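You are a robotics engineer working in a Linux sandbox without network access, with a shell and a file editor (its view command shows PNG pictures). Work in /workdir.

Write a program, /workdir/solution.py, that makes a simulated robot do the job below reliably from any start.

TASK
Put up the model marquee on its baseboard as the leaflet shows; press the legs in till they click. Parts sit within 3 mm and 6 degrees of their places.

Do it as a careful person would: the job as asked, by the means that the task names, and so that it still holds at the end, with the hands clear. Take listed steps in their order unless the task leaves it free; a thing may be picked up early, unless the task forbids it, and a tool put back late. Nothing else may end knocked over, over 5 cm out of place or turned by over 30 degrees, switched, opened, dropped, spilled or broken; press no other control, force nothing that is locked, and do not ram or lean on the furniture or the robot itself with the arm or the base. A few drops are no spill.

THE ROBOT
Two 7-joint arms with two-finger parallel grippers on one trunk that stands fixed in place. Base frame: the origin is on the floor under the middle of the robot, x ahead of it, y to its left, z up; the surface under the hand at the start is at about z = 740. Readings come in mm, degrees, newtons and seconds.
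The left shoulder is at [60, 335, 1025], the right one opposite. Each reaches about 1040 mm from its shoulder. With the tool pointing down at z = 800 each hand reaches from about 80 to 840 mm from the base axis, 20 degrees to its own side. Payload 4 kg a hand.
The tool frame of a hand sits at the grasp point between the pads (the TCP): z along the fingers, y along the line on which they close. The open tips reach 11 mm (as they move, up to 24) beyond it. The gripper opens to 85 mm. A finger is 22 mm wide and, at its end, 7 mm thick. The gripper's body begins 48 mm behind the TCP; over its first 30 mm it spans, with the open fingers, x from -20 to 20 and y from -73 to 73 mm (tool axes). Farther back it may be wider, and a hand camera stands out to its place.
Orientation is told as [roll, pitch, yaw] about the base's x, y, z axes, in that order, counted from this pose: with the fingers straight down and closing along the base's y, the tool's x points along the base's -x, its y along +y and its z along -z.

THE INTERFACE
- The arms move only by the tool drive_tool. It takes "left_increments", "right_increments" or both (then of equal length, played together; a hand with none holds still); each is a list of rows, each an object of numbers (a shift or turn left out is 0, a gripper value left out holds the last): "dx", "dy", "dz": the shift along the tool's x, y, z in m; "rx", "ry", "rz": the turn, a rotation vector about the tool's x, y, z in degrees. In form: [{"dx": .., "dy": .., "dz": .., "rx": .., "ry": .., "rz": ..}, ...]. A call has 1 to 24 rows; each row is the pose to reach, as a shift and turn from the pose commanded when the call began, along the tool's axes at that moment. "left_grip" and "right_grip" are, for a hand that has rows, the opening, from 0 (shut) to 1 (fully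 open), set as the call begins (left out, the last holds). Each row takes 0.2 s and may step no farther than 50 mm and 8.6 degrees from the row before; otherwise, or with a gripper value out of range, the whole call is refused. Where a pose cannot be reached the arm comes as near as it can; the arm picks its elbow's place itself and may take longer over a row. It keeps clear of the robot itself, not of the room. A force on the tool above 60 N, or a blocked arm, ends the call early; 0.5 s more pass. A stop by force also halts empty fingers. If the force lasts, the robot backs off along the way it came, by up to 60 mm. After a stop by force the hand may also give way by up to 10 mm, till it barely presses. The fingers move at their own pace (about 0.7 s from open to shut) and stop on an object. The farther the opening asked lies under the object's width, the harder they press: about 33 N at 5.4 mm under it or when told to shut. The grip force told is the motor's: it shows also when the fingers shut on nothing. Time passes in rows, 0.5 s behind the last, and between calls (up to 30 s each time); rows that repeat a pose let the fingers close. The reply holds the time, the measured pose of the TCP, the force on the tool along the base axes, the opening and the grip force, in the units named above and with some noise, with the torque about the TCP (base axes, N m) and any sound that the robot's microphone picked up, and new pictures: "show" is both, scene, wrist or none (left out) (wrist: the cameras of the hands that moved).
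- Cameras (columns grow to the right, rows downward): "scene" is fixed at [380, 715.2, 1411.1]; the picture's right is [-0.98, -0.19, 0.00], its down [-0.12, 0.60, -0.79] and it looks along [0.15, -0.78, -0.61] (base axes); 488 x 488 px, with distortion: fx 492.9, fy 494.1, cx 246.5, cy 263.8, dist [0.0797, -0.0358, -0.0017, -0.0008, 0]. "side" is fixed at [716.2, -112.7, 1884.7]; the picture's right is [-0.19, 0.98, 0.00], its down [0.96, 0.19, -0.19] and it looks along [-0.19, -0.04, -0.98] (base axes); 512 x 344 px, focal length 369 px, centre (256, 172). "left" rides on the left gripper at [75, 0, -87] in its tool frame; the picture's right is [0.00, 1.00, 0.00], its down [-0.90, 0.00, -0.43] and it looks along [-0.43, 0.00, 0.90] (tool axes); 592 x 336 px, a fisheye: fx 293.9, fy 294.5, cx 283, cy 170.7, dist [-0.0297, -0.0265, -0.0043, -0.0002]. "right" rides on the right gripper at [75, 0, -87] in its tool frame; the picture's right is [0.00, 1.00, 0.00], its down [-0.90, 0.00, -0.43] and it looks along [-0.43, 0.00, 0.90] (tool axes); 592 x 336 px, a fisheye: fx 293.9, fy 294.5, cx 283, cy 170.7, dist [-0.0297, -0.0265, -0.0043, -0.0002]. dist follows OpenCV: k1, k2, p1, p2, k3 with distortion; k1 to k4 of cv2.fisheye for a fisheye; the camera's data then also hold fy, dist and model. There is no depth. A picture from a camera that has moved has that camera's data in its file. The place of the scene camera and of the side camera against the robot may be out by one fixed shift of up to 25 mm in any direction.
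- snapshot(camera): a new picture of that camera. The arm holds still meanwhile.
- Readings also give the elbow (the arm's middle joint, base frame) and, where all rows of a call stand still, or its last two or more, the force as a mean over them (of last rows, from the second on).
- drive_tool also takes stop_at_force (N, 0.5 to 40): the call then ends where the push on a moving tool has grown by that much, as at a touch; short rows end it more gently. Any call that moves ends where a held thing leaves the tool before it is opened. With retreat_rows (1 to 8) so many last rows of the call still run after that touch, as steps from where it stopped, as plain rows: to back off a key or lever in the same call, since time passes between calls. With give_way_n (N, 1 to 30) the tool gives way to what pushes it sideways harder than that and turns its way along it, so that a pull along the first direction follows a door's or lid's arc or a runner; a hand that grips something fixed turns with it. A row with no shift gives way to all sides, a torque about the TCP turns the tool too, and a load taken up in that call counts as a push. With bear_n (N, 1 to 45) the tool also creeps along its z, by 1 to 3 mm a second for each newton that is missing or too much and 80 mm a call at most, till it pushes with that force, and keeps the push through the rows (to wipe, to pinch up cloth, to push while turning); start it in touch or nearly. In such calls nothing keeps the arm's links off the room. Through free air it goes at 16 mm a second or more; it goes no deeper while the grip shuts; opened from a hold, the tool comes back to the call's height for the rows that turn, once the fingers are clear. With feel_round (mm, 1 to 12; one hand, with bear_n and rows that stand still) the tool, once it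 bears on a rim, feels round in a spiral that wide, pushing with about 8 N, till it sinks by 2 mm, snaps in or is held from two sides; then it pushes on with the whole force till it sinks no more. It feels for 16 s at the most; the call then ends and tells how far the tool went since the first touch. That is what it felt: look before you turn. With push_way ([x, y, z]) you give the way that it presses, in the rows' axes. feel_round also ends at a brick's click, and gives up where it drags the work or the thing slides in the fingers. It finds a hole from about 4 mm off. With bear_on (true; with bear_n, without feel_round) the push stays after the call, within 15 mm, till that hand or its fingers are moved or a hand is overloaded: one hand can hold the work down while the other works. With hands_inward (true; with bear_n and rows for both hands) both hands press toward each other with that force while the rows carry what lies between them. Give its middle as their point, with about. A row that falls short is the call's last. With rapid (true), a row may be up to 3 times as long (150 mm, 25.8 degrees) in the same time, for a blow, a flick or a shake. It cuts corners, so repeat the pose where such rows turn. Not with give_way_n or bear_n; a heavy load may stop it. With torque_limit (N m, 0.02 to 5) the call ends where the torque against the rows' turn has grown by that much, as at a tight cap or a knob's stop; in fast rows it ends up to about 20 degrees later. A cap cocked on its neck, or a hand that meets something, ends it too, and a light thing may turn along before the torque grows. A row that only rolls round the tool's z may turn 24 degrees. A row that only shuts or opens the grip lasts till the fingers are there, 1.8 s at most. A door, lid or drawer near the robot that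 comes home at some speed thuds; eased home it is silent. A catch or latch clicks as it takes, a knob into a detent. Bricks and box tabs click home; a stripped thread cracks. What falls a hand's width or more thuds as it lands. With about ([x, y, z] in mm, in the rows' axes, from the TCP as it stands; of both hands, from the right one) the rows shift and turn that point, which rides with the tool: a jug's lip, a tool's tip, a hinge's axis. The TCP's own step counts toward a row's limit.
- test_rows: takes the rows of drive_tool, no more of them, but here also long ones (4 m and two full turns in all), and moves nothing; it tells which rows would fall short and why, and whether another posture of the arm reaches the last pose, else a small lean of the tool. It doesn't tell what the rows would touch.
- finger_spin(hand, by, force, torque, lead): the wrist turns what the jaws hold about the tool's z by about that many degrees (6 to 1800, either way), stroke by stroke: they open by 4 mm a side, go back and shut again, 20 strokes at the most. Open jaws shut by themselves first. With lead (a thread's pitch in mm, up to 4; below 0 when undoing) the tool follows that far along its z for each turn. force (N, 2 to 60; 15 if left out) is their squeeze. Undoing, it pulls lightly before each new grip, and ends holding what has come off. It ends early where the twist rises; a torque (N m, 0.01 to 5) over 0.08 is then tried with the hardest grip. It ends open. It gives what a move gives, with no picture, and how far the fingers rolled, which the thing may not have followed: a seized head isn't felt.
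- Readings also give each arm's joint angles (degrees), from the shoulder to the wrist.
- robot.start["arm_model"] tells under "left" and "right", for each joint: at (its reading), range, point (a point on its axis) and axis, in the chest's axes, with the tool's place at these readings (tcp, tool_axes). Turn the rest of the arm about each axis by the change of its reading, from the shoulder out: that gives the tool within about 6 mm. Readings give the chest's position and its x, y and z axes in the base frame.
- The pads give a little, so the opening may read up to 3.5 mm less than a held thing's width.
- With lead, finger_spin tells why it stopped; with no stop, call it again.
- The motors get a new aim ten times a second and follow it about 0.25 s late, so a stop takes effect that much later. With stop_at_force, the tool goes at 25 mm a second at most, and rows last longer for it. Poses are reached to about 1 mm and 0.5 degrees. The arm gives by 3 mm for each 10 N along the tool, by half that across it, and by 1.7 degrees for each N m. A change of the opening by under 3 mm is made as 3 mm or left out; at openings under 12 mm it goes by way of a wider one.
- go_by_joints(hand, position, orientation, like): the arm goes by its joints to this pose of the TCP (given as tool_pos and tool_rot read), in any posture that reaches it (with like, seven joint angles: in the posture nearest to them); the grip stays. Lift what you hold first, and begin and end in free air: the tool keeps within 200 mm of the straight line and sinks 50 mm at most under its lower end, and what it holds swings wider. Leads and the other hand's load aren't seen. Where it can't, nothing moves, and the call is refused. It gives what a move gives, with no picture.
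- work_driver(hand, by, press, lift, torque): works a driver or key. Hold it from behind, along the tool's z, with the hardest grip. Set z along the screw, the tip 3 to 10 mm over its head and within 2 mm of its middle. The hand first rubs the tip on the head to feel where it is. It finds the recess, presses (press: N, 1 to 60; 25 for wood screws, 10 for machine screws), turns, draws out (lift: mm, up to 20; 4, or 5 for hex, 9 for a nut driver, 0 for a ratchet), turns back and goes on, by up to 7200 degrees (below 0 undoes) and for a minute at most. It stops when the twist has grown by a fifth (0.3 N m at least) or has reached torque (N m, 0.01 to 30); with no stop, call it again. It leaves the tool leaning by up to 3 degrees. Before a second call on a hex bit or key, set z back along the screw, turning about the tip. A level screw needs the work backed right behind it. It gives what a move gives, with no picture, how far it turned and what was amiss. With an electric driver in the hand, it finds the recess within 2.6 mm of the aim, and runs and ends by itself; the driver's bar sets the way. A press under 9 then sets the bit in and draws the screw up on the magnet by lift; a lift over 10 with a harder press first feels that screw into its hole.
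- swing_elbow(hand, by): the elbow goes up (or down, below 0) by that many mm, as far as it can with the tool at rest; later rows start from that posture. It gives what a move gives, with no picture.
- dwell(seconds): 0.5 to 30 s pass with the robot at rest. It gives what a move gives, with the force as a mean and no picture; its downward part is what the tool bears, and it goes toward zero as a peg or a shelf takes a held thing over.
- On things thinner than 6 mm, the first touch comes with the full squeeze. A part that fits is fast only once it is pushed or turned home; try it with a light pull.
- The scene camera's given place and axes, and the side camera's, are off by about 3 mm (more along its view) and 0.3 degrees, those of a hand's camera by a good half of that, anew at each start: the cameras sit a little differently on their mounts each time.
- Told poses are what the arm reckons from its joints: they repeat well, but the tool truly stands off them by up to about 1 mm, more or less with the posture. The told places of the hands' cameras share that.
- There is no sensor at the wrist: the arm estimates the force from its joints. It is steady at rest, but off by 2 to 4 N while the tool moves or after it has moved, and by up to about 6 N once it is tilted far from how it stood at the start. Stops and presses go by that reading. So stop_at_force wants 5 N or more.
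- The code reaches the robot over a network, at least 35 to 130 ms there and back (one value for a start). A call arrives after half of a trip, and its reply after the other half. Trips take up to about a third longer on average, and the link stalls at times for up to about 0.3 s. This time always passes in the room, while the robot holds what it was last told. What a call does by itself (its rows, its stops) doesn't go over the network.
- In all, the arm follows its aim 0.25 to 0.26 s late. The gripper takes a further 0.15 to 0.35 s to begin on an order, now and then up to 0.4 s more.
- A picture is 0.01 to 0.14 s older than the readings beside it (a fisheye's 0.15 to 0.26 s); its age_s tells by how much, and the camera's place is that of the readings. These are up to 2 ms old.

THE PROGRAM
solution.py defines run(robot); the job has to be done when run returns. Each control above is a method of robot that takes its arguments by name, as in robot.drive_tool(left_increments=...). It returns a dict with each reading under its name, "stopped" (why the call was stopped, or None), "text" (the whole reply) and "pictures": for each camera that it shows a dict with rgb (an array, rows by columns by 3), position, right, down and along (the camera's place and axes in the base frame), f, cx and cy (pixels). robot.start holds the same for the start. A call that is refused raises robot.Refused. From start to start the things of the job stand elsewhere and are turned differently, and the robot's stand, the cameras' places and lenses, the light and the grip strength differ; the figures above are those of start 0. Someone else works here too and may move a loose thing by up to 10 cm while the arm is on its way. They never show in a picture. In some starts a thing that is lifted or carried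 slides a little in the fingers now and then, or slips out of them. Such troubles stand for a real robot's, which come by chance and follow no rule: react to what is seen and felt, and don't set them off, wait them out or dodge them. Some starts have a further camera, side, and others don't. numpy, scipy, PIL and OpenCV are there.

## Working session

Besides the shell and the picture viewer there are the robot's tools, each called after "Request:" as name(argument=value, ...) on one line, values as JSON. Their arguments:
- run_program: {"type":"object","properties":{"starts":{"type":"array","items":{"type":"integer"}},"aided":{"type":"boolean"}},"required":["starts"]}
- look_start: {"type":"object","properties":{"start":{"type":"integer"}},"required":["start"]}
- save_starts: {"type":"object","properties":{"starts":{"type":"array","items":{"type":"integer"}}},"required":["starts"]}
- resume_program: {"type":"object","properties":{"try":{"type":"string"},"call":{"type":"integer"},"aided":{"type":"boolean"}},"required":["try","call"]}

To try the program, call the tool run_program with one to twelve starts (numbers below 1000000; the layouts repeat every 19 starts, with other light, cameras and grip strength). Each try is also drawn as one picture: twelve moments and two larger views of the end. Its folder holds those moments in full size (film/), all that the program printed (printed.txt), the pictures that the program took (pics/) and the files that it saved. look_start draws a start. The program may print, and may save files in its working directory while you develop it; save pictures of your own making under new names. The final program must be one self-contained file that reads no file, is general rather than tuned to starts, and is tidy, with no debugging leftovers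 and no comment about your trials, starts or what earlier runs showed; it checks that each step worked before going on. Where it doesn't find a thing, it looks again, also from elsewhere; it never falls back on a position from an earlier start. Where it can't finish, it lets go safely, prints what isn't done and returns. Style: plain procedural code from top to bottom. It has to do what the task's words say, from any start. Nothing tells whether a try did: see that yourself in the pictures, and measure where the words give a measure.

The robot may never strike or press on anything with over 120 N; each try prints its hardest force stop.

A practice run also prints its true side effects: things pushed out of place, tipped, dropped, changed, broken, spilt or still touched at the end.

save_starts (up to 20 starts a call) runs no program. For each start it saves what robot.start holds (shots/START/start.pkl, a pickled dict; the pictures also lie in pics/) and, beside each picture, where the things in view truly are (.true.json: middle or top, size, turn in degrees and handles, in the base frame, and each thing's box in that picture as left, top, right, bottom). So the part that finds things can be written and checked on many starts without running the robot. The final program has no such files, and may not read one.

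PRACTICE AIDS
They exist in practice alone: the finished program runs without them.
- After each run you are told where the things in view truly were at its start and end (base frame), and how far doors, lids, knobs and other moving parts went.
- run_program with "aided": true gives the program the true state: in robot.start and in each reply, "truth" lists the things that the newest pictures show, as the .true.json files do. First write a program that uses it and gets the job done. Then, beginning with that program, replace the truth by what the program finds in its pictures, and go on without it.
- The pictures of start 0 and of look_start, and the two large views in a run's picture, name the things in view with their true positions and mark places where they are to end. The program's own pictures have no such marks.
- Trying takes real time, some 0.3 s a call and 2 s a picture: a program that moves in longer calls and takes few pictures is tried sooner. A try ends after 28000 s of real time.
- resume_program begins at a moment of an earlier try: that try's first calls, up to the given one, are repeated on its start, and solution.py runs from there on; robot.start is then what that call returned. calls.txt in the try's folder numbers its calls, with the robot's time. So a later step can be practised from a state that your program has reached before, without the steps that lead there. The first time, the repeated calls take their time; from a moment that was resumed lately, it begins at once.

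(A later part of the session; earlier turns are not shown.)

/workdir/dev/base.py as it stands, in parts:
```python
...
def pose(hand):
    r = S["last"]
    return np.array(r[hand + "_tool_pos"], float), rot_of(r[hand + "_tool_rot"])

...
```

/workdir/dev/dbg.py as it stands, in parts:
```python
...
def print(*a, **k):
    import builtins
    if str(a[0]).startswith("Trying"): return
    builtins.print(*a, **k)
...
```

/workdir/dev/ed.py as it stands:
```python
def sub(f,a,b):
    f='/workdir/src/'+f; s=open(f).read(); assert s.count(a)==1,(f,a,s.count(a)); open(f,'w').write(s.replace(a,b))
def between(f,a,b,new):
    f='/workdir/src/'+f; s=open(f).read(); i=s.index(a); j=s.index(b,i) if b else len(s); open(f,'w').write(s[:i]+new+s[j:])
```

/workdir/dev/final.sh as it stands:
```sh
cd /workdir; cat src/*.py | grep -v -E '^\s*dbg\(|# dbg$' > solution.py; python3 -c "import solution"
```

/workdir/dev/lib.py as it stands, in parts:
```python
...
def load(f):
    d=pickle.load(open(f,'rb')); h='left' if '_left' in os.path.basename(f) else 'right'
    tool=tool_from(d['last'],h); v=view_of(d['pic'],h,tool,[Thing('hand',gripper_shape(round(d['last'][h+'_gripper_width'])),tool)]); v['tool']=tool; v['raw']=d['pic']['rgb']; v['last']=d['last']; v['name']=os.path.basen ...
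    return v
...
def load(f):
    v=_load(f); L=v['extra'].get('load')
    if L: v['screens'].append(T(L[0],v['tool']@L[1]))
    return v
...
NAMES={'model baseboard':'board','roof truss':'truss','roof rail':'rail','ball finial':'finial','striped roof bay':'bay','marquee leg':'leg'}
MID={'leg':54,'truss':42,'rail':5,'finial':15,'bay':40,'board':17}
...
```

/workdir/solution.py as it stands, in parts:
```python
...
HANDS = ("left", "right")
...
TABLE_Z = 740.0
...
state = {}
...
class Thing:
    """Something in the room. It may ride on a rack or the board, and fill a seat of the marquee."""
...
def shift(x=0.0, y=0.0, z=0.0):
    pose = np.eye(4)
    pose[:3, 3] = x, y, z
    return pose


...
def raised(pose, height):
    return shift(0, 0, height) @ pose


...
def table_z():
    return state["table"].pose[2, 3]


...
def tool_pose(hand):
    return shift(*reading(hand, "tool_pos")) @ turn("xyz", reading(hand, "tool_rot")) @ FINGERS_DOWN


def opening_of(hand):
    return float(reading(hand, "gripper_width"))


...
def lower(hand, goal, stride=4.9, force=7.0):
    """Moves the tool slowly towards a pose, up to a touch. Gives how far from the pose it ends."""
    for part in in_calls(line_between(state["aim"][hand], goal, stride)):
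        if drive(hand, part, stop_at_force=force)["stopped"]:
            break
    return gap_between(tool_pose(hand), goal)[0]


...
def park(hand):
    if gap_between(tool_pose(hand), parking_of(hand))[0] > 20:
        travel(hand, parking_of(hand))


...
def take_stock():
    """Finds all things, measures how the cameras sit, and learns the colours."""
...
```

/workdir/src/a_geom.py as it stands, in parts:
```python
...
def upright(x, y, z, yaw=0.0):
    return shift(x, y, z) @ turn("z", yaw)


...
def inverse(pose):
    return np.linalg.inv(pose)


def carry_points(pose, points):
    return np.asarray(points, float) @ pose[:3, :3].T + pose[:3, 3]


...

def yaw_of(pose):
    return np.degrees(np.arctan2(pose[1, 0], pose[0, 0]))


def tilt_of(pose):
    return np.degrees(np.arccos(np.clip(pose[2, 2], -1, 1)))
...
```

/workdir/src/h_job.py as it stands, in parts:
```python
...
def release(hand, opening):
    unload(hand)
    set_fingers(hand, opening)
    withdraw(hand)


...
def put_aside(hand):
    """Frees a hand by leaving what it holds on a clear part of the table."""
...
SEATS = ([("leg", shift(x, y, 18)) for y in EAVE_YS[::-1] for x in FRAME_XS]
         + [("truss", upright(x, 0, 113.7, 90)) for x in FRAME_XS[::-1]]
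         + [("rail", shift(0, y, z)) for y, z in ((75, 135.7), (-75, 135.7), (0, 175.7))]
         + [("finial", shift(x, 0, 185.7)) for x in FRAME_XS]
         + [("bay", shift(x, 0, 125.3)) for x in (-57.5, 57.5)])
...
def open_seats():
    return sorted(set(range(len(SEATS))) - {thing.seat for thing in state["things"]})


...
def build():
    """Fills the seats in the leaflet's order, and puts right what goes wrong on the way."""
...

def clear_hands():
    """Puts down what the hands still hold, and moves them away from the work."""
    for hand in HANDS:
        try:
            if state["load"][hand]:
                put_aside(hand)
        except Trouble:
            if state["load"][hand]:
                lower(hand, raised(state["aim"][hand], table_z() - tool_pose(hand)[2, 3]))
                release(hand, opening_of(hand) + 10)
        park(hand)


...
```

Request:
run_program(starts=[200,201,202,203,204,205,206,207,208,209,210,211], aided=true)

```text
start 200: the program ran to its end; ended at 765 s after 319 calls; force stops 0; side effects: none; picture: runs/022_start200/film.png
truly, at the start (base frame, mm): model baseboard middle [625.0, -45.0, 757.0], turned 98.0 degrees; roof truss middle [627.0, 296.0, 792.0], turned -79.0 degrees; roof truss middle [637.0, 242.0, 792.0], turned -79.0 degrees; roof truss middle [647.0, 188.0, 792.0], turned -79.0 degrees; roof rail middle [381.0, -31.0, 760.0], turned -77.0 degrees; roof rail middle [413.0, -24.0, 760.0], turned -77.0 degrees; roof rail middle [445.0, -17.0, 760.0], turned -77.0 degrees; ball finial middle [408.0, -203.0, 755.0], turned 169.0 degrees; ball finial middle [348.0, -252.0, 755.0], turned -148.0 degrees; ball finial middle [380.0, -491.0, 755.0], turned 35.0 degrees; striped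 roof bay middle [710.0, -370.0, 780.0], turned 2.0 degrees; striped roof bay middle [564.0, -354.0, 780.0], turned 14.0 degrees; marquee leg middle [421.0, 264.0, 800.0], turned -80.0 degrees; marquee leg middle [430.0, 215.0, 800.0], turned -80.0 degrees; marquee leg middle [438.0, 166.0, 800.0], turned -80.0 degrees; marquee leg middle [372.0, 256.0, 800.0], turned -80.0 degrees
truly, at the end (base frame, mm): model baseboard middle [626.0, -45.0, 757.0], turned 98.0 degrees; roof truss middle [609.0, 68.0, 895.0], turned -82.0 degrees; roof truss middle [626.0, -45.0, 895.0], turned -82.0 degrees; roof truss middle [642.0, -159.0, 895.0], turned -82.0 degrees; roof rail middle [626.0, -45.0, 920.0], turned 98.0 degrees; roof rail middle [552.0, -57.0, 880.0], turned -82.0 degrees; roof rail middle [701.0, -34.0, 880.0], turned 98.0 degrees; ball finial middle [610.0, 68.0, 940.0], turned -124.0 degrees; ball finial middle [643.0, -159.0, 940.0], turned 149.0 degrees; ball finial middle [626.0, -46.0, 940.0], turned 41.0 degrees; striped roof bay middle [618.0, 12.0, 905.0], turned 98.0 degrees; striped roof bay middle [634.0, -102.0, 905.0], turned 98.0 degrees; marquee leg middle [700.0, -34.0, 812.0], turned -52.0 degrees; marquee leg middle [683.0, 79.0, 812.0], turned -51.0 degrees; marquee leg middle [535.0, 58.0, 812.0], turned -97.0 degrees; marquee leg middle [568.0, -170.0, 812.0], turned -113.0 degrees
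The marquee is up.

start 201: the program ran to its end; ended at 784 s after 335 calls; force stops 0; side effects: none; picture: runs/022_start201/film.png
truly, at the start (base frame, mm): model baseboard middle [525.0, -50.0, 757.0], turned -89.0 degrees; roof truss middle [570.0, 283.0, 792.0], turned -112.0 degrees; roof truss middle [549.0, 232.0, 792.0], turned -112.0 degrees; roof truss middle [529.0, 181.0, 792.0], turned -112.0 degrees; roof rail middle [262.0, -64.0, 760.0], turned -93.0 degrees; roof rail middle [295.0, -65.0, 760.0], turned -93.0 degrees; roof rail middle [328.0, -67.0, 760.0], turned -93.0 degrees; ball finial middle [338.0, -269.0, 755.0], turned 3.0 degrees; ball finial middle [380.0, -52.0, 755.0], turned 127.0 degrees; ball finial middle [297.0, -272.0, 755.0], turned -15.0 degrees; striped roof bay middle [465.0, -300.0, 780.0], turned 76.0 degrees; striped roof bay middle [458.0, -549.0, 780.0], turned 143.0 degrees; marquee leg middle [328.0, 232.0, 800.0], turned -93.0 degrees; marquee leg middle [326.0, 182.0, 800.0], turned -93.0 degrees; marquee leg middle [324.0, 132.0, 800.0], turned -93.0 degrees; marquee leg middle [279.0, 234.0, 800.0], turned -93.0 degrees
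truly, at the end (base frame, mm): model baseboard middle [525.0, -50.0, 757.0], turned -89.0 degrees; roof truss middle [527.0, -165.0, 895.0], turned 91.0 degrees; roof truss middle [525.0, -50.0, 895.0], turned 91.0 degrees; roof truss middle [524.0, 65.0, 895.0], turned 91.0 degrees; roof rail middle [526.0, -50.0, 920.0], turned -89.0 degrees; roof rail middle [450.0, -51.0, 880.0], turned -89.0 degrees; roof rail middle [601.0, -49.0, 880.0], turned -90.0 degrees; ball finial middle [525.0, -50.0, 940.0], turned -42.0 degrees; ball finial middle [525.0, 64.0, 940.0], turned -110.0 degrees; ball finial middle [527.0, -165.0, 940.0], turned -101.0 degrees; striped roof bay middle [525.0, 7.0, 905.0], turned 91.0 degrees; striped roof bay middle [527.0, -109.0, 905.0], turned 91.0 degrees; marquee leg middle [452.0, -166.0, 812.0], turned 93.0 degrees; marquee leg middle [600.0, -49.0, 812.0], turned -75.0 degrees; marquee leg middle [450.0, -51.0, 812.0], turned -121.0 degrees; marquee leg middle [602.0, -164.0, 812.0], turned -152.0 degrees
The marquee is up.

start 202: the program ran to its end; ended at 853 s after 360 calls; force stops 0; side effects: none; picture: runs/022_start202/film.png
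truly, at the start (base frame, mm): model baseboard middle [612.0, -82.0, 757.0], turned -85.0 degrees; roof truss middle [689.0, 258.0, 792.0], turned -101.0 degrees; roof truss middle [679.0, 204.0, 792.0], turned -101.0 degrees; roof truss middle [669.0, 150.0, 792.0], turned -101.0 degrees; roof rail middle [391.0, -87.0, 760.0], turned -91.0 degrees; roof rail middle [424.0, -87.0, 760.0], turned -91.0 degrees; roof rail middle [457.0, -88.0, 760.0], turned -91.0 degrees; ball finial middle [413.0, -371.0, 755.0], turned -28.0 degrees; ball finial middle [396.0, -446.0, 755.0], turned 120.0 degrees; ball finial middle [432.0, -313.0, 755.0], turned 178.0 degrees; striped roof bay middle [658.0, -334.0, 780.0], turned -97.0 degrees; striped roof bay middle [695.0, -535.0, 780.0], turned 34.0 degrees; marquee leg middle [472.0, 257.0, 800.0], turned -91.0 degrees; marquee leg middle [471.0, 207.0, 800.0], turned -91.0 degrees; marquee leg middle [471.0, 157.0, 800.0], turned -91.0 degrees; marquee leg middle [422.0, 258.0, 800.0], turned -91.0 degrees
truly, at the end (base frame, mm): model baseboard middle [612.0, -82.0, 757.0], turned -85.0 degrees; roof truss middle [604.0, 33.0, 895.0], turned 95.0 degrees; roof truss middle [612.0, -81.0, 895.0], turned -85.0 degrees; roof truss middle [622.0, -196.0, 895.0], turned -86.0 degrees; roof rail middle [613.0, -82.0, 920.0], turned 95.0 degrees; roof rail middle [688.0, -75.0, 880.0], turned -85.0 degrees; roof rail middle [538.0, -88.0, 880.0], turned -85.0 degrees; ball finial middle [613.0, -82.0, 940.0], turned 52.0 degrees; ball finial middle [622.0, -196.0, 940.0], turned 30.0 degrees; ball finial middle [604.0, 33.0, 940.0], turned -92.0 degrees; striped roof bay middle [609.0, -24.0, 905.0], turned -85.0 degrees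; striped roof bay middle [618.0, -139.0, 905.0], turned 95.0 degrees; marquee leg middle [547.0, -202.0, 812.0], turned -100.0 degrees; marquee leg middle [537.0, -88.0, 812.0], turned -85.0 degrees; marquee leg middle [687.0, -76.0, 812.0], turned -144.0 degrees; marquee leg middle [678.0, 39.0, 812.0], turned -55.0 degrees
The marquee is up.

start 203: the program ran to its end; ended at 765 s after 330 calls; force stops 0; side effects: none; picture: runs/022_start203/film.png
truly, at the start (base frame, mm): model baseboard middle [509.0, -103.0, 757.0], turned -91.0 degrees; roof truss middle [592.0, 215.0, 792.0], turned -79.0 degrees; roof truss middle [603.0, 161.0, 792.0], turned -79.0 degrees; roof truss middle [614.0, 107.0, 792.0], turned -79.0 degrees; roof rail middle [272.0, -104.0, 760.0], turned -83.0 degrees; roof rail middle [305.0, -100.0, 760.0], turned -83.0 degrees; roof rail middle [338.0, -96.0, 760.0], turned -83.0 degrees; ball finial middle [331.0, -256.0, 755.0], turned 24.0 degrees; ball finial middle [352.0, -423.0, 755.0], turned -13.0 degrees; ball finial middle [352.0, -339.0, 755.0], turned 88.0 degrees; striped roof bay middle [506.0, -346.0, 780.0], turned -76.0 degrees; striped roof bay middle [473.0, -571.0, 780.0], turned -10.0 degrees; marquee leg middle [323.0, 199.0, 800.0], turned -77.0 degrees; marquee leg middle [334.0, 150.0, 800.0], turned -77.0 degrees; marquee leg middle [346.0, 102.0, 800.0], turned -77.0 degrees; marquee leg middle [274.0, 187.0, 800.0], turned -77.0 degrees
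truly, at the end (base frame, mm): model baseboard middle [509.0, -103.0, 757.0], turned -91.0 degrees; roof truss middle [511.0, 12.0, 895.0], turned -91.0 degrees; roof truss middle [510.0, -103.0, 895.0], turned -91.0 degrees; roof truss middle [508.0, -218.0, 895.0], turned -91.0 degrees; roof rail middle [509.0, -103.0, 920.0], turned -91.0 degrees; roof rail middle [435.0, -102.0, 880.0], turned -91.0 degrees; roof rail middle [585.0, -104.0, 880.0], turned -91.0 degrees; ball finial middle [511.0, 12.0, 940.0], turned -21.0 degrees; ball finial middle [510.0, -103.0, 940.0], turned -45.0 degrees; ball finial middle [509.0, -218.0, 940.0], turned 60.0 degrees; striped roof bay middle [508.0, -161.0, 905.0], turned 89.0 degrees; striped roof bay middle [510.0, -46.0, 905.0], turned 89.0 degrees; marquee leg middle [433.0, -217.0, 812.0], turned -101.0 degrees; marquee leg middle [434.0, -102.0, 812.0], turned -88.0 degrees; marquee leg middle [586.0, 11.0, 812.0], turned -43.0 degrees; marquee leg middle [583.0, -219.0, 812.0], turned -136.0 degrees
The marquee is up.

start 204: the program ran to its end; ended at 755 s after 323 calls; force stops 0; side effects: none; picture: runs/022_start204/film.png
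truly, at the start (base frame, mm): model baseboard middle [546.0, 3.0, 757.0], turned -79.0 degrees; roof truss middle [555.0, 359.0, 792.0], turned -92.0 degrees; roof truss middle [552.0, 304.0, 792.0], turned -92.0 degrees; roof truss middle [550.0, 249.0, 792.0], turned -92.0 degrees; roof rail middle [300.0, -14.0, 760.0], turned -90.0 degrees; roof rail middle [333.0, -14.0, 760.0], turned -90.0 degrees; roof rail middle [366.0, -14.0, 760.0], turned -90.0 degrees; ball finial middle [343.0, -411.0, 755.0], turned -114.0 degrees; ball finial middle [314.0, -175.0, 755.0], turned 56.0 degrees; ball finial middle [367.0, -169.0, 755.0], turned -26.0 degrees; striped roof bay middle [563.0, -238.0, 780.0], turned -84.0 degrees; striped roof bay middle [533.0, -417.0, 780.0], turned 32.0 degrees; marquee leg middle [417.0, 386.0, 800.0], turned -89.0 degrees; marquee leg middle [418.0, 336.0, 800.0], turned -89.0 degrees; marquee leg middle [418.0, 286.0, 800.0], turned -89.0 degrees; marquee leg middle [367.0, 385.0, 800.0], turned -89.0 degrees
truly, at the end (base frame, mm): model baseboard middle [546.0, 3.0, 757.0], turned -79.0 degrees; roof truss middle [546.0, 3.0, 895.0], turned 101.0 degrees; roof truss middle [523.0, 116.0, 895.0], turned 101.0 degrees; roof truss middle [569.0, -110.0, 895.0], turned -79.0 degrees; roof rail middle [472.0, -12.0, 880.0], turned -79.0 degrees; roof rail middle [546.0, 4.0, 920.0], turned -79.0 degrees; roof rail middle [619.0, 18.0, 880.0], turned 101.0 degrees; ball finial middle [569.0, -109.0, 940.0], turned -151.0 degrees; ball finial middle [546.0, 3.0, 940.0], turned 98.0 degrees; ball finial middle [523.0, 116.0, 940.0], turned -74.0 degrees; striped roof bay middle [557.0, -52.0, 905.0], turned 101.0 degrees;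 striped roof bay middle [535.0, 61.0, 905.0], turned 101.0 degrees; marquee leg middle [597.0, 131.0, 812.0], turned -93.0 degrees; marquee leg middle [450.0, 101.0, 812.0], turned -106.0 degrees; marquee leg middle [620.0, 18.0, 812.0], turned -92.0 degrees; marquee leg middle [472.0, -11.0, 812.0], turned -124.0 degrees
The marquee is up.

start 205: the program ran to its end; ended at 770 s after 331 calls; force stops 0; side effects: none; picture: runs/022_start205/film.png
truly, at the start (base frame, mm): model baseboard middle [561.0, -35.0, 757.0], turned -96.0 degrees; roof truss middle [589.0, 277.0, 792.0], turned -89.0 degrees; roof truss middle [590.0, 222.0, 792.0], turned -89.0 degrees; roof truss middle [590.0, 167.0, 792.0], turned -89.0 degrees; roof rail middle [335.0, -48.0, 760.0], turned -86.0 degrees; roof rail middle [368.0, -46.0, 760.0], turned -86.0 degrees; roof rail middle [401.0, -43.0, 760.0], turned -86.0 degrees; ball finial middle [382.0, -302.0, 755.0], turned -140.0 degrees; ball finial middle [422.0, -328.0, 755.0], turned -43.0 degrees; ball finial middle [356.0, -512.0, 755.0], turned 46.0 degrees; striped roof bay middle [575.0, -281.0, 780.0], turned -98.0 degrees; striped roof bay middle [553.0, -459.0, 780.0], turned 33.0 degrees; marquee leg middle [368.0, 300.0, 800.0], turned -75.0 degrees; marquee leg middle [381.0, 252.0, 800.0], turned -75.0 degrees; marquee leg middle [393.0, 203.0, 800.0], turned -75.0 degrees; marquee leg middle [320.0, 287.0, 800.0], turned -75.0 degrees
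truly, at the end (base frame, mm): model baseboard middle [562.0, -35.0, 757.0], turned -96.0 degrees; roof truss middle [573.0, 79.0, 895.0], turned -96.0 degrees; roof truss middle [561.0, -35.0, 895.0], turned -96.0 degrees; roof truss middle [550.0, -150.0, 895.0], turned -96.0 degrees; roof rail middle [562.0, -36.0, 920.0], turned -96.0 degrees; roof rail middle [637.0, -42.0, 880.0], turned 84.0 degrees; roof rail middle [487.0, -28.0, 880.0], turned -96.0 degrees; ball finial middle [551.0, -149.0, 940.0], turned -159.0 degrees; ball finial middle [573.0, 79.0, 940.0], turned -93.0 degrees; ball finial middle [562.0, -35.0, 940.0], turned 73.0 degrees; striped roof bay middle [557.0, -93.0, 905.0], turned 84.0 degrees; striped roof bay middle [568.0, 21.0, 905.0], turned 84.0 degrees; marquee leg middle [476.0, -142.0, 812.0], turned -100.0 degrees; marquee leg middle [498.0, 87.0, 812.0], turned -83.0 degrees; marquee leg middle [647.0, 72.0, 812.0], turned -50.0 degrees; marquee leg middle [487.0, -28.0, 812.0], turned -66.0 degrees
The marquee is up.

start 206: the program ran to its end; ended at 737 s after 316 calls; force stops 0; side effects: none; picture: runs/022_start206/film.png
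truly, at the start (base frame, mm): model baseboard middle [592.0, 33.0, 757.0], turned -92.0 degrees; roof truss middle [597.0, 388.0, 792.0], turned -61.0 degrees; roof truss middle [624.0, 340.0, 792.0], turned -61.0 degrees; roof truss middle [651.0, 292.0, 792.0], turned -61.0 degrees; roof rail middle [358.0, 22.0, 760.0], turned -89.0 degrees; roof rail middle [391.0, 23.0, 760.0], turned -89.0 degrees; roof rail middle [424.0, 23.0, 760.0], turned -89.0 degrees; ball finial middle [388.0, -243.0, 755.0], turned -162.0 degrees; ball finial middle [371.0, -149.0, 755.0], turned 64.0 degrees; ball finial middle [482.0, -329.0, 755.0], turned -131.0 degrees; striped roof bay middle [606.0, -215.0, 780.0], turned 98.0 degrees; striped roof bay middle [679.0, -413.0, 780.0], turned -47.0 degrees; marquee leg middle [411.0, 340.0, 800.0], turned -81.0 degrees; marquee leg middle [420.0, 291.0, 800.0], turned -81.0 degrees; marquee leg middle [428.0, 242.0, 800.0], turned -81.0 degrees; marquee leg middle [362.0, 332.0, 800.0], turned -81.0 degrees
truly, at the end (base frame, mm): model baseboard middle [592.0, 33.0, 757.0], turned -92.0 degrees; roof truss middle [595.0, 147.0, 895.0], turned -92.0 degrees; roof truss middle [592.0, 32.0, 895.0], turned -91.0 degrees; roof truss middle [589.0, -83.0, 895.0], turned -91.0 degrees; roof rail middle [517.0, 34.0, 880.0], turned -91.0 degrees; roof rail middle [593.0, 33.0, 920.0], turned 89.0 degrees; roof rail middle [667.0, 30.0, 880.0], turned -92.0 degrees; ball finial middle [592.0, 32.0, 940.0], turned -135.0 degrees; ball finial middle [595.0, 147.0, 940.0], turned 108.0 degrees; ball finial middle [589.0, -82.0, 940.0], turned -133.0 degrees; striped roof bay middle [594.0, 90.0, 905.0], turned 89.0 degrees; striped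 roof bay middle [591.0, -25.0, 905.0], turned -91.0 degrees; marquee leg middle [521.0, 150.0, 812.0], turned -90.0 degrees; marquee leg middle [517.0, 35.0, 812.0], turned -78.0 degrees; marquee leg middle [664.0, -84.0, 812.0], turned -75.0 degrees; marquee leg middle [514.0, -80.0, 812.0], turned -106.0 degrees
The marquee is up.

start 207: the program ran to its end; ended at 714 s after 310 calls; force stops 0; side effects: none; picture: runs/022_start207/film.png
truly, at the start (base frame, mm): model baseboard middle [609.0, -134.0, 757.0], turned -90.0 degrees; roof truss middle [621.0, 194.0, 792.0], turned -64.0 degrees; roof truss middle [645.0, 144.0, 792.0], turned -64.0 degrees; roof truss middle [669.0, 94.0, 792.0], turned -64.0 degrees; roof rail middle [370.0, -68.0, 760.0], turned -80.0 degrees; roof rail middle [403.0, -62.0, 760.0], turned -80.0 degrees; roof rail middle [435.0, -57.0, 760.0], turned -80.0 degrees; ball finial middle [389.0, -403.0, 755.0], turned -125.0 degrees; ball finial middle [405.0, -525.0, 755.0], turned -46.0 degrees; ball finial middle [384.0, -309.0, 755.0], turned 31.0 degrees; striped roof bay middle [606.0, -377.0, 780.0], turned -95.0 degrees; striped roof bay middle [537.0, -590.0, 780.0], turned 26.0 degrees; marquee leg middle [436.0, 223.0, 800.0], turned -80.0 degrees; marquee leg middle [445.0, 174.0, 800.0], turned -80.0 degrees; marquee leg middle [454.0, 125.0, 800.0], turned -80.0 degrees; marquee leg middle [386.0, 214.0, 800.0], turned -80.0 degrees
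truly, at the end (base frame, mm): model baseboard middle [610.0, -134.0, 757.0], turned -90.0 degrees; roof truss middle [611.0, -19.0, 895.0], turned -90.0 degrees; roof truss middle [610.0, -135.0, 895.0], turned -90.0 degrees; roof truss middle [609.0, -250.0, 895.0], turned -90.0 degrees; roof rail middle [610.0, -134.0, 920.0], turned -90.0 degrees; roof rail middle [535.0, -134.0, 880.0], turned -91.0 degrees; roof rail middle [685.0, -135.0, 880.0], turned 89.0 degrees; ball finial middle [609.0, -249.0, 940.0], turned -143.0 degrees; ball finial middle [611.0, -19.0, 940.0], turned -32.0 degrees; ball finial middle [610.0, -135.0, 940.0], turned 4.0 degrees; striped roof bay middle [609.0, -192.0, 905.0], turned 89.0 degrees; striped roof bay middle [611.0, -77.0, 905.0], turned 89.0 degrees; marquee leg middle [534.0, -249.0, 812.0], turned -91.0 degrees; marquee leg middle [685.0, -135.0, 812.0], turned -123.0 degrees; marquee leg middle [686.0, -20.0, 812.0], turned -167.0 degrees; marquee leg middle [535.0, -134.0, 812.0], turned -103.0 degrees
The marquee is up.

start 208: the program ran to its end; ended at 714 s after 312 calls; force stops 0; side effects: none; picture: runs/022_start208/film.png
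truly, at the start (base frame, mm): model baseboard middle [576.0, 52.0, 757.0], turned 105.0 degrees; roof truss middle [576.0, 407.0, 792.0], turned -78.0 degrees; roof truss middle [587.0, 353.0, 792.0], turned -78.0 degrees; roof truss middle [598.0, 299.0, 792.0], turned -78.0 degrees; roof rail middle [313.0, 101.0, 760.0], turned -94.0 degrees; roof rail middle [346.0, 99.0, 760.0], turned -94.0 degrees; roof rail middle [379.0, 96.0, 760.0], turned -94.0 degrees; ball finial middle [364.0, -245.0, 755.0], turned 134.0 degrees; ball finial middle [360.0, -353.0, 755.0], turned 8.0 degrees; ball finial middle [445.0, -339.0, 755.0], turned 116.0 degrees; striped roof bay middle [584.0, -210.0, 780.0], turned -85.0 degrees; striped roof bay middle [592.0, -390.0, 780.0], turned -96.0 degrees; marquee leg middle [415.0, 388.0, 800.0], turned -98.0 degrees; marquee leg middle [408.0, 339.0, 800.0], turned -98.0 degrees; marquee leg middle [401.0, 289.0, 800.0], turned -98.0 degrees; marquee leg middle [366.0, 396.0, 800.0], turned -98.0 degrees
truly, at the end (base frame, mm): model baseboard middle [576.0, 51.0, 757.0], turned 105.0 degrees; roof truss middle [607.0, -60.0, 895.0], turned -75.0 degrees; roof truss middle [546.0, 162.0, 895.0], turned -75.0 degrees; roof truss middle [576.0, 51.0, 895.0], turned -75.0 degrees; roof rail middle [649.0, 71.0, 880.0], turned 105.0 degrees; roof rail middle [577.0, 51.0, 920.0], turned -75.0 degrees; roof rail middle [504.0, 31.0, 880.0], turned -75.0 degrees; ball finial middle [545.0, 162.0, 940.0], turned 95.0 degrees; ball finial middle [607.0, -60.0, 940.0], turned -21.0 degrees; ball finial middle [577.0, 51.0, 940.0], turned 118.0 degrees; striped roof bay middle [562.0, 106.0, 905.0], turned -75.0 degrees; striped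 roof bay middle [592.0, -5.0, 905.0], turned -75.0 degrees; marquee leg middle [648.0, 71.0, 812.0], turned -120.0 degrees; marquee leg middle [618.0, 182.0, 812.0], turned -90.0 degrees; marquee leg middle [679.0, -40.0, 812.0], turned -75.0 degrees; marquee leg middle [473.0, 143.0, 812.0], turned -136.0 degrees
The marquee is up.

start 209: the program ran to its end; ended at 744 s after 321 calls; force stops 0; side effects: none; picture: runs/022_start209/film.png
truly, at the start (base frame, mm): model baseboard middle [654.0, -25.0, 757.0], turned -90.0 degrees; roof truss middle [717.0, 297.0, 792.0], turned -68.0 degrees; roof truss middle [737.0, 246.0, 792.0], turned -68.0 degrees; roof truss middle [758.0, 195.0, 792.0], turned -68.0 degrees; roof rail middle [430.0, -66.0, 760.0], turned -95.0 degrees; roof rail middle [463.0, -69.0, 760.0], turned -95.0 degrees; roof rail middle [496.0, -72.0, 760.0], turned -95.0 degrees; ball finial middle [381.0, -26.0, 755.0], turned 26.0 degrees; ball finial middle [451.0, -424.0, 755.0], turned -66.0 degrees; ball finial middle [531.0, -281.0, 755.0], turned 31.0 degrees; striped roof bay middle [655.0, -269.0, 780.0], turned -104.0 degrees; striped roof bay middle [741.0, -488.0, 780.0], turned -168.0 degrees; marquee leg middle [486.0, 228.0, 800.0], turned -94.0 degrees; marquee leg middle [483.0, 178.0, 800.0], turned -94.0 degrees; marquee leg middle [479.0, 129.0, 800.0], turned -94.0 degrees; marquee leg middle [437.0, 232.0, 800.0], turned -94.0 degrees
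truly, at the end (base frame, mm): model baseboard middle [654.0, -24.0, 757.0], turned -90.0 degrees; roof truss middle [654.0, -139.0, 895.0], turned -90.0 degrees; roof truss middle [654.0, -23.0, 895.0], turned -90.0 degrees; roof truss middle [654.0, 91.0, 895.0], turned -90.0 degrees; roof rail middle [654.0, -23.0, 920.0], turned 90.0 degrees; roof rail middle [579.0, -24.0, 880.0], turned -90.0 degrees; roof rail middle [730.0, -23.0, 880.0], turned -90.0 degrees; ball finial middle [654.0, 91.0, 940.0], turned -4.0 degrees; ball finial middle [654.0, -24.0, 940.0], turned -8.0 degrees; ball finial middle [655.0, -139.0, 940.0], turned -56.0 degrees; striped roof bay middle [654.0, 35.0, 905.0], turned -90.0 degrees; striped roof bay middle [654.0, -81.0, 905.0], turned -90.0 degrees; marquee leg middle [580.0, -139.0, 812.0], turned -61.0 degrees; marquee leg middle [578.0, 91.0, 812.0], turned -108.0 degrees; marquee leg middle [729.0, -23.0, 812.0], turned -30.0 degrees; marquee leg middle [579.0, -24.0, 812.0], turned -90.0 degrees
The marquee is up.

start 210: the program ran to its end; ended at 750 s after 322 calls; force stops 0; side effects: none; picture: runs/022_start210/film.png
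truly, at the start (base frame, mm): model baseboard middle [643.0, -87.0, 757.0], turned -99.0 degrees; roof truss middle [664.0, 255.0, 792.0], turned -72.0 degrees; roof truss middle [681.0, 202.0, 792.0], turned -72.0 degrees; roof truss middle [698.0, 150.0, 792.0], turned -72.0 degrees; roof rail middle [405.0, -111.0, 760.0], turned -94.0 degrees; roof rail middle [438.0, -114.0, 760.0], turned -94.0 degrees; roof rail middle [471.0, -116.0, 760.0], turned -94.0 degrees; ball finial middle [484.0, -470.0, 755.0], turned 164.0 degrees; ball finial middle [463.0, -381.0, 755.0], turned -36.0 degrees; ball finial middle [446.0, -326.0, 755.0], turned -89.0 degrees; striped roof bay middle [690.0, -339.0, 780.0], turned -77.0 degrees; striped roof bay middle [691.0, -599.0, 780.0], turned 85.0 degrees; marquee leg middle [465.0, 246.0, 800.0], turned -82.0 degrees; marquee leg middle [472.0, 196.0, 800.0], turned -82.0 degrees; marquee leg middle [479.0, 147.0, 800.0], turned -82.0 degrees; marquee leg middle [416.0, 238.0, 800.0], turned -82.0 degrees
truly, at the end (base frame, mm): model baseboard middle [645.0, -87.0, 757.0], turned -100.0 degrees; roof truss middle [665.0, 26.0, 895.0], turned -100.0 degrees; roof truss middle [646.0, -87.0, 895.0], turned -100.0 degrees; roof truss middle [626.0, -201.0, 895.0], turned -100.0 degrees; roof rail middle [646.0, -88.0, 920.0], turned 80.0 degrees; roof rail middle [572.0, -75.0, 880.0], turned -100.0 degrees; roof rail middle [720.0, -100.0, 880.0], turned -100.0 degrees; ball finial middle [666.0, 26.0, 940.0], turned 160.0 degrees; ball finial middle [646.0, -87.0, 940.0], turned -46.0 degrees; ball finial middle [627.0, -200.0, 940.0], turned -114.0 degrees; striped roof bay middle [656.0, -31.0, 905.0], turned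 80.0 degrees; striped roof bay middle [637.0, -145.0, 905.0], turned -100.0 degrees; marquee leg middle [552.0, -188.0, 812.0], turned -40.0 degrees; marquee leg middle [739.0, 13.0, 812.0], turned -40.0 degrees; marquee leg middle [719.0, -100.0, 812.0], turned -176.0 degrees; marquee leg middle [571.0, -75.0, 812.0], turned -85.0 degrees
The marquee is up.

start 211: the program ran to its end; ended at 694 s after 309 calls; force stops 0; side effects: none; picture: runs/022_start211/film.png
truly, at the start (base frame, mm): model baseboard middle [522.0, -40.0, 757.0], turned -94.0 degrees; roof truss middle [509.0, 321.0, 792.0], turned -86.0 degrees; roof truss middle [513.0, 266.0, 792.0], turned -86.0 degrees; roof truss middle [516.0, 211.0, 792.0], turned -86.0 degrees; roof rail middle [282.0, -56.0, 760.0], turned -83.0 degrees; roof rail middle [315.0, -52.0, 760.0], turned -83.0 degrees; roof rail middle [348.0, -48.0, 760.0], turned -83.0 degrees; ball finial middle [342.0, -316.0, 755.0], turned -161.0 degrees; ball finial middle [288.0, -254.0, 755.0], turned 59.0 degrees; ball finial middle [320.0, -497.0, 755.0], turned -73.0 degrees; striped roof bay middle [482.0, -291.0, 780.0], turned -103.0 degrees; striped roof bay middle [487.0, -499.0, 780.0], turned 26.0 degrees; marquee leg middle [313.0, 241.0, 800.0], turned -67.0 degrees; marquee leg middle [332.0, 195.0, 800.0], turned -67.0 degrees; marquee leg middle [352.0, 149.0, 800.0], turned -67.0 degrees; marquee leg middle [267.0, 221.0, 800.0], turned -67.0 degrees
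truly, at the end (base frame, mm): model baseboard middle [522.0, -40.0, 757.0], turned -94.0 degrees; roof truss middle [531.0, 74.0, 895.0], turned -94.0 degrees; roof truss middle [523.0, -40.0, 895.0], turned -94.0 degrees; roof truss middle [514.0, -155.0, 895.0], turned -94.0 degrees; roof rail middle [523.0, -40.0, 920.0], turned -94.0 degrees; roof rail middle [447.0, -35.0, 880.0], turned -94.0 degrees; roof rail middle [598.0, -46.0, 880.0], turned -94.0 degrees; ball finial middle [523.0, -40.0, 940.0], turned 170.0 degrees; ball finial middle [515.0, -155.0, 940.0], turned -19.0 degrees; ball finial middle [531.0, 74.0, 940.0], turned 70.0 degrees; striped roof bay middle [527.0, 16.0, 905.0], turned -94.0 degrees; striped roof bay middle [519.0, -98.0, 905.0], turned 86.0 degrees; marquee leg middle [456.0, 80.0, 812.0], turned -77.0 degrees; marquee leg middle [589.0, -160.0, 812.0], turned -108.0 degrees; marquee leg middle [439.0, -149.0, 812.0], turned -92.0 degrees; marquee leg middle [447.0, -35.0, 812.0], turned -92.0 degrees
The marquee is up.
```

```bash
cd /workdir/dev; cat > r9.py <<'EOF'
from lib import *
for run in sorted(glob.glob('/workdir/runs/'+sys.argv[1])):
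    F=sorted(glob.glob(run+'/s*examine*'))[-4:]; th={}
    for f in F:
        for t in pickle.load(open(f,'rb'))['truth'] or []: th[(t['name'],tuple(np.round(np.array(t['centre'])/8)))]=t
    b=[t for t in th.values() if 'baseboard' in t['name']][0]; B=upright(*b['centre'][:2],740,b['yaw']); out={}
    for t in th.values():
        k=NAMES[t['name']]
        if k=='board': continue
        c=carry_points(inverse(B),t['centre']); E=[(np.linalg.norm(c-carry_points(p,[0,0,MID[k]])),i) for i,(kk,p) in enumerate(SEATS) if kk==k]
        out.setdefault(k,{})[min(E)[1]]=min(E)[0]
    print(run[-12:],*[f"{k} {len(v)} {max(v.values()):.1f};" for k,v in sorted(out.items())])
EOF
python3 r9.py '02[12]_*'; cd ..; grep -E "TROUBLE|hunt|gone|load[AB]!|detour|short ([6-9]|[1-9][0-9])\." runs/022_*/dbg.txt | cut -c10-170
```

```text
021_start103 bay 2 2.5; finial 3 2.2; leg 4 1.9; rail 3 1.9; truss 3 2.2;
021_start110 bay 2 1.3; finial 3 1.4; leg 4 1.4; rail 3 1.8; truss 3 1.4;
021_start111 bay 2 1.1; finial 3 2.1; leg 4 1.2; rail 3 1.8; truss 3 2.1;
021_start118 bay 2 1.2; finial 3 1.2; leg 4 1.1; rail 3 1.4; truss 3 1.2;
021_start124 bay 2 1.4; finial 3 1.2; leg 4 0.8; rail 3 1.7; truss 3 1.1;
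021_start142 bay 2 0.6; finial 3 1.2; leg 4 1.7; rail 3 1.5; truss 3 1.2;
021_start167 bay 2 1.1; finial 3 1.5; leg 4 1.9; rail 3 2.0; truss 3 1.3;
021_start188 bay 2 1.2; finial 3 2.3; leg 4 1.4; rail 3 2.3; truss 3 1.6;
021_start190 bay 2 1.2; finial 3 1.2; leg 4 0.0; rail 3 1.2; truss 3 1.2;
021_start196 bay 2 1.1; finial 3 1.2; leg 4 1.3; rail 3 1.1; truss 3 1.4;
/021_start49 bay 2 1.2; finial 3 1.2; leg 4 1.1; rail 3 1.8; truss 3 2.1;
/021_start53 bay 2 1.1; finial 3 1.3; leg 4 1.4; rail 3 1.8; truss 3 1.4;
022_start200 bay 2 0.3; finial 3 1.2; leg 4 1.3; rail 3 1.7; truss 3 1.5;
022_start201 bay 2 1.8; finial 3 2.3; leg 4 1.1; rail 3 1.3; truss 3 1.2;
022_start202 bay 2 2.2; finial 3 2.2; leg 4 1.3; rail 3 1.5; truss 3 2.2;
022_start203 bay 2 0.6; finial 3 2.1; leg 4 1.1; rail 3 1.3; truss 3 1.2;
022_start204 bay 2 1.6; finial 3 1.5; leg 4 1.1; rail 3 1.2; truss 3 1.3;
022_start205 bay 2 1.3; finial 3 1.3; leg 4 1.7; rail 3 1.2; truss 3 1.3;
022_start206 bay 2 1.2; finial 3 1.5; leg 4 1.2; rail 3 1.8; truss 3 1.6;
022_start207 bay 2 1.2; finial 3 1.2; leg 4 1.4; rail 3 1.2; truss 3 1.6;
022_start208 bay 2 1.2; finial 3 1.4; leg 4 1.0; rail 3 1.2; truss 3 1.4;
022_start209 bay 2 1.5; finial 3 1.2; leg 4 1.0; rail 3 1.6; truss 3 1.2;
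022_start210 bay 2 2.4; finial 3 2.1; leg 4 1.1; rail 3 1.6; truss 3 1.4;
022_start211 bay 2 1.7; finial 3 1.4; leg 4 0.8; rail 3 1.6; truss 3 1.4;
start201/dbg.txt:[119] TROUBLE the leg slipped out of the fingers
start201/dbg.txt:[127] hunt leg 0.19 [401.36 -56.31 756.14] [ 0.69 -0.68  0.26] [410.36 -31.55 766.73]
start201/dbg.txt:[152] loadA! 0.35 0.53 [-0.87 -3.46 -0.2 ] 12.1
start202/dbg.txt:[148] loadA! 0.32 0.45 [-1.37 -2.7  -0.89] 11.9
start202/dbg.txt:[148] loadB! 0.45 0.61 [-0.32 -5.59  0.87] 11.9
start202/dbg.txt:[239] TROUBLE the finial slipped out of the fingers
start202/dbg.txt:[247] hunt finial 0.04 [678.59 -78.6  790.44] [-0.14  0.15  0.98] [ 490.55 -196.7   759.63]
start202/dbg.txt:[256] hunt finial 0.04 [518.88  25.03 790.24] [ 0.04  0.02 -1.  ] [ 400.   -101.25  745.37]
start202/dbg.txt:[265] hunt finial 0.13 [ 477.83 -432.12  747.39] [ 0.83 -0.55  0.04] [ 400.   -328.12  739.88]
start202/dbg.txt:[275] hunt finial 0.28 [ 477.75 -431.79  747.55] [ 0.83 -0.56 -0.03] [ 477.83 -432.12  747.39]
start202/dbg.txt:[333] loadA! 0.15 0.58 [-0.07 -6.14  0.26] 13.9
start202/dbg.txt:[333] loadB! 0.58 0.73 [-0.05 -6.53  0.17] 13.9
start203/dbg.txt:[230] loadB! 0.34 0.61 [-0.47 -1.17  4.02] 12.8
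start205/dbg.txt:[285] TROUBLE the fingers did not get the bay
start205/dbg.txt:[293] hunt bay 0.39 [ 510.09 -292.15  782.14] [-0.  0.  1.] [ 575.54 -281.69  740.37]
start209/dbg.txt:[205] loadA! 0.47 0.65 [ 0.05 -0.31  1.51] 12.8
start209/dbg.txt:[205] loadB! 0.65 0.77 [0.15 0.9  3.41] 12.8
```

```bash
cd /workdir/dev; cat > r10.py <<'EOF'
from lib import *
R=collections.defaultdict(list)
for run in sorted(glob.glob('/workdir/runs/'+sys.argv[1])):
    F=sorted(glob.glob(run+'/s*examine*'))[-4:]; th={}
    for f in F:
        for t in pickle.load(open(f,'rb'))['truth'] or []: th[(t['name'],tuple(np.round(np.array(t['centre'])/8)))]=t
    b=[t for t in th.values() if 'baseboard' in t['name']][0]; yaw=(b['yaw'])%180
    B=upright(*b['centre'][:2],740,yaw)
    s=''
    for t in th.values():
        k=NAMES[t['name']]
        if k=='board': continue
        c=carry_points(inverse(B),t['centre']); e=min([c-carry_points(p,[0,0,MID[k]]) for kk,p in SEATS if kk==k],key=np.linalg.norm)
        R[k].append(e)
        if k=='bay': s+=f' x={c[0]:.0f} {e[:2]}'
    # believed board at bay inserts
    for f in sorted(glob.glob(run+'/s*build_in-advance*'))[-2:]:
        d=pickle.load(open(f,'rb')); P=[w['pose'] for w in d['world'] if w['kind']=='board'][0]
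        s+=f' | board err {(inverse(B)@P)[:3,3]}'
    print(run[-12:],s)
for k,v in R.items(): v=np.array(v); print(k,len(v),'mean',v.mean(0),'sd',v.std(0),'max',np.abs(v).max(0))
EOF
python3 r10.py '02[12]_*'
```

```text
021_start103  x=57 [-0.62 -0.87] x=-56 [ 1.03 -2.27] | board err [-1.01 -0.18  0.37] | board err [-0.92 -1.32 -1.01]
021_start110  x=58 [0.7  1.09] x=-57 [0.19 0.01] | board err [-0.01  0.16  0.57] | board err [0.12 0.04 1.15]
021_start111  x=-57 [ 0.5  -0.99] x=58 [0.53 0.03] | board err [-0.26 -0.53  0.31] | board err [-0.18 -0.26  0.38]
021_start118  x=-57 [ 0.5  -0.99] x=58 [ 0.57 -0.97] | board err [-0.01  1.57 -0.77] | board err [ 0.39  1.77 -1.04]
021_start124  x=58 [ 0.06 -0.01] x=-57 [ 0.79 -1.12] | board err [-0.66 -0.89  0.73] | board err [-0.29 -1.42  1.32]
021_start142  x=58 [ 0.51 -0.01] x=-57 [ 0.49 -0.01] | board err [1.52 0.33 0.16] | board err [ 1.04  0.47 -0.35]
021_start167  x=-57 [ 0.29 -0.99] x=57 [-0.19 -0.01] | board err [0.87 0.66 1.02] | board err [0.74 0.67 1.59]
021_start188  x=-57 [ 0.5 -1. ] x=57 [-0.5 -1. ] | board err [-0.71  0.6   0.16] | board err [-0.04 -0.4  -0.17]
021_start190  x=58 [ 0.5 -1. ] x=-57 [ 0.5 -1. ] | board err [-0.19  0.05  0.04] | board err [ 0.12 -0.58 -0.14]
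021_start196  x=57 [-0.36  0.01] x=-57 [ 0.29 -1.01] | board err [0.44 1.24 0.16] | board err [-0.23  0.2  -0.07]
/021_start49  x=57 [-0.51 -0.99] x=-58 [-0.51  0.01] | board err [-0.37 -0.56  0.82] | board err [-0.72 -0.96  1.  ]
/021_start53  x=57 [-0.29  0.99] x=-57 [0.19 0.01] | board err [-0.02  0.89 -0.59] | board err [-0.11  0.83 -0.71]
022_start200  x=58 [ 0.06 -0.01] x=-58 [-0.06  0.01] | board err [-0.4   0.76  0.25] | board err [ 0.32 -0.08 -0.4 ]
022_start201  x=57 [-0.51 -0.99] x=-59 [-1.53 -0.97] | board err [ 0.8  -0.14  0.58] | board err [ 0.48 -0.63  0.  ]
022_start202  x=58 [ 0.54 -2.07] x=-57 [ 0.19 -1.01] | board err [ 0.65 -0.72  0.4 ] | board err [ 0.81 -1.45  0.15]
022_start203  x=-58 [-0.51 -0.01] x=57 [-0.49 -0.01] | board err [ 0.06 -0.56  0.13] | board err [ 0.19 -0.39 -0.  ]
022_start204  x=-56 [ 1.41 -0.3 ] x=59 [ 1.53 -0.27] | board err [ 0.83 -0.53  0.18] | board err [ 0.23 -0.2   0.27]
022_start205  x=-58 [-0.7  -1.09] x=56 [-1.18 -0.11] | board err [ 0.04 -0.2   0.8 ] | board err [ 0.21 -0.6   0.09]
022_start206  x=57 [-0.46 -0.01] x=-58 [-0.5  -1.02] | board err [-0.27  0.    0.16] | board err [0.14 0.05 0.24]
022_start207  x=-58 [-0.5  1. ] x=57 [-0.5 -1. ] | board err [-0.45  0.53 -0.65] | board err [-1.24  1.18 -0.95]
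022_start208  x=57 [-0.75 -0.71] x=-58 [-0.73 -0.96] | board err [-0.04  0.19  0.9 ] | board err [-0.34 -0.39 -0.6 ]
022_start209  x=59 [1.5 0. ] x=-57 [0.5 0. ] | board err [-0.27  0.35  0.38] | board err [-0.06  0.33 -0.51]
022_start210  x=57 [-0.44 -1.11] x=-59 [-1.01 -2.19] | board err [ 0.02 -0.9   0.39] | board err [-0.56 -1.39 -0.49]
022_start211  x=56 [-1.29 -1.08] x=-58 [-0.57 -1.05] | board err [0.12 0.03 0.54] | board err [-0.02 -0.95 -0.04]
truss 72 mean [-0.23 -0.23 -0.7 ] sd [0.47 0.82 0.  ] max [1.03 2.05 0.7 ]
rail 72 mean [-0.25 -0.41 -0.7 ] sd [0.73 0.62 0.  ] max [2.   1.46 0.7 ]
finial 72 mean [-0.12 -0.47 -0.7 ] sd [0.5  0.87 0.  ] max [1.36 2.05 0.7 ]
bay 48 mean [-0.02 -0.56 -0.3 ] sd [0.7  0.73 0.  ] max [1.53 2.27 0.3 ]
leg 96 mean [-0.12 -0.    0.  ] sd [0.59 0.71 0.  ] max [1.46 1.65 0.  ]
```

```bash
cd /workdir/dev; python3 - <<'EOF'
from ed import *
between('h_job.py','def clear_hands():',None,'''def clear_hand(hand):
    """Puts down what a hand still holds, and moves it away from the work."""
    try:
        if state["load"][hand]:
            put_aside(hand)
    except Trouble:
        if state["load"][hand]:
            lower(hand, raised(state["aim"][hand], table_z() - tool_pose(hand)[2, 3]))
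            release(hand, opening_of(hand) + 10)
    park(hand)


def begin(robot):
    state.update(robot=robot, readings=robot.start, table=Thing("table", {}, shift(0, 0, TABLE_Z)), things=[], lost=[],
                 mishaps=[], dead_ends=0, pressed=set(), clicked=False, shoulder={}, aim={}, load={}, mount={})
    for hand in HANDS:
        state["shoulder"][hand] = np.add(robot.start["arm_model"][hand]["point"][1], robot.start["chest position"])
        state["aim"][hand], state["load"][hand] = tool_pose(hand), None


def report():
    missing = collections.Counter(SEATS[seat][0] for seat in open_seats())
    if missing:
        print("Not done. Parts not in place: " + ", ".join(f"{kind} x {count}" for kind, count in missing.items()))
    else:
        print("The marquee is up.")


def run(robot):
    begin(robot)
    try:
        take_stock()
        build()
    except Exception as trouble:  # whatever has ended the work, the hands are still to be cleared
        print(f"Stopping: {trouble}.")
    for hand in HANDS:
        try:
            clear_hand(hand)
        except Trouble as trouble:
            print(f"The {hand} hand is not clear, as {trouble}.")
    report()
''')
EOF
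cd ..; bash dev/final.sh; wc solution.py; awk 'length>120' solution.py; grep -n -i -E "dbg|truth|open\(|pickle|start [0-9]|runs|trial|debug" solution.py; grep -n "#" solution.py | cut -c1-140; python3 - <<'EOF'
import ast,re
src=open('/workdir/solution.py').read(); tree=ast.parse(src)
names=[n.id for n in ast.walk(tree) if isinstance(n,ast.Name) and isinstance(n.ctx,ast.Load)]
tops=[]
for n in tree.body:
    if isinstance(n,(ast.FunctionDef,ast.ClassDef)): tops.append(n.name)
    elif isinstance(n,ast.Assign): tops+=[x.id for t in n.targets for x in ast.walk(t) if isinstance(x,ast.Name)]
    elif isinstance(n,(ast.Import,ast.ImportFrom)): tops+=[a.asname or a.name for a in n.names]
print('unused top',[t for t in tops if t not in names], 'dups',[t for t in set(tops) if tops.count(t)>1])
import builtins
for f in [n for n in tree.body if isinstance(n,ast.FunctionDef)]:
    st={x.id for x in ast.walk(f) if isinstance(x,ast.Name) and isinstance(x.ctx,ast.Store)}|{a.arg for x in ast.walk(f) if isinstance(x,ast.arguments) for a in x.args+[y for y in (x.vararg,x.kwarg) if y]}
    ld={x.id for x in ast.walk(f) if isinstance(x,ast.Name) and isinstance(x.ctx,ast.Load)}
    if st-ld-{'_'}: print('unused local',f.name,st-ld-{'_'})
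    u=ld-st-set(tops)-set(dir(builtins))
    if u: print('undefined',f.name,u)
print(len(re.findall(r'\n\n\n\n',src)))
EOF
cp solution.py tmp/final1.py; md5sum solution.py
```

```text
 1850 10801 85846 solution.py
790:    """Moves bodies to where they fill the most of a volume's support, by trial from many starts."""
1733:def bring_into_the_open(part, waiting=()):
1752:        bring_into_the_open(other, waiting)
1778:        return bring_into_the_open(parts[0])
57:# ---------------------------------------------------------------- poses
117:# ---------------------------------------------------------------- shapes
307:# ---------------------------------------------------------------- pictures
534:# ---------------------------------------------------------------- finding things
549:COLOURS = {  # hue from and to, saturation from and to, least brightness
553:LOOKS = {  # the colours that show at points on and around each kind of thing
567:CONTENTS = {  # what each rack holds, and where
712:# ---------------------------------------------------------------- finding what has fallen or been moved
718:RESTS = {  # how a part can rest on a level surface, other than standing
881:# ---------------------------------------------------------------- the arms
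1061:# ---------------------------------------------------------------- keeping clear
1162:# ---------------------------------------------------------------- looking around
1164:SURVEYS = (  # the least merit of a find, and the x, y and lean of the places that each hand looks from
1301:# ---------------------------------------------------------------- choosing a grasp
1303:PINCHES = {  # where a part may be pinched across y: the pose, the width there, what it is good for, its cost
1319:BITES = {  # where on the pads the part is pinched: cost
1322:GAPS = {17: 0, 10: 0.5, 6: 4}  # how much wider than the part the fingers open: cost
1478:# ---------------------------------------------------------------- handling the parts
1480:ENTRY = {"leg": 16, "truss": 12, "rail": 22, "finial": 12, "bay": 35}  # how far above its seat a part can first touch
1626:# ---------------------------------------------------------------- the job
1843:    except Exception as trouble:  # whatever has ended the work, the hands are still to be cleared
unused top ['yaw_of', 'run'] dups []
undefined steps_within {'stride'}
undefined call {'refusal'}
undefined build {'trouble'}
undefined run {'trouble'}
0
693acea59dfa4803f9542c7f55cf667c  solution.py
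```

```bash
cd /workdir/dev; python3 - <<'EOF'
from ed import *
sub('a_geom.py','''def yaw_of(pose):
    return np.degrees(np.arctan2(pose[1, 0], pose[0, 0]))


''','')
sub('d_hunt.py','by trial from many starts','by a random search')
EOF
echo "def yaw_of(pose): return np.degrees(np.arctan2(pose[1, 0], pose[0, 0]))" >> lib.py; cd ..; bash dev/final.sh; cp solution.py tmp/final1.py; md5sum solution.py; grep -c dbg solution.py; tail -45 solution.py
```

```text
1d962088f4328eb729ac90561953e948  solution.py
0
        except Trouble as trouble:
            print(f"Trying again, as {trouble}.")


def clear_hand(hand):
    """Puts down what a hand still holds, and moves it away from the work."""
    try:
        if state["load"][hand]:
            put_aside(hand)
    except Trouble:
        if state["load"][hand]:
            lower(hand, raised(state["aim"][hand], table_z() - tool_pose(hand)[2, 3]))
            release(hand, opening_of(hand) + 10)
    park(hand)


def begin(robot):
    state.update(robot=robot, readings=robot.start, table=Thing("table", {}, shift(0, 0, TABLE_Z)), things=[], lost=[],
                 mishaps=[], dead_ends=0, pressed=set(), clicked=False, shoulder={}, aim={}, load={}, mount={})
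    for hand in HANDS:
        state["shoulder"][hand] = np.add(robot.start["arm_model"][hand]["point"][1], robot.start["chest position"])
        state["aim"][hand], state["load"][hand] = tool_pose(hand), None


def report():
    missing = collections.Counter(SEATS[seat][0] for seat in open_seats())
    if missing:
        print("Not done. Parts not in place: " + ", ".join(f"{kind} x {count}" for kind, count in missing.items()))
    else:
        print("The marquee is up.")


def run(robot):
    begin(robot)
    try:
        take_stock()
        build()
    except Exception as trouble:  # whatever has ended the work, the hands are still to be cleared
        print(f"Stopping: {trouble}.")
    for hand in HANDS:
        try:
            clear_hand(hand)
        except Trouble as trouble:
            print(f"The {hand} hand is not clear, as {trouble}.")
    report()
```

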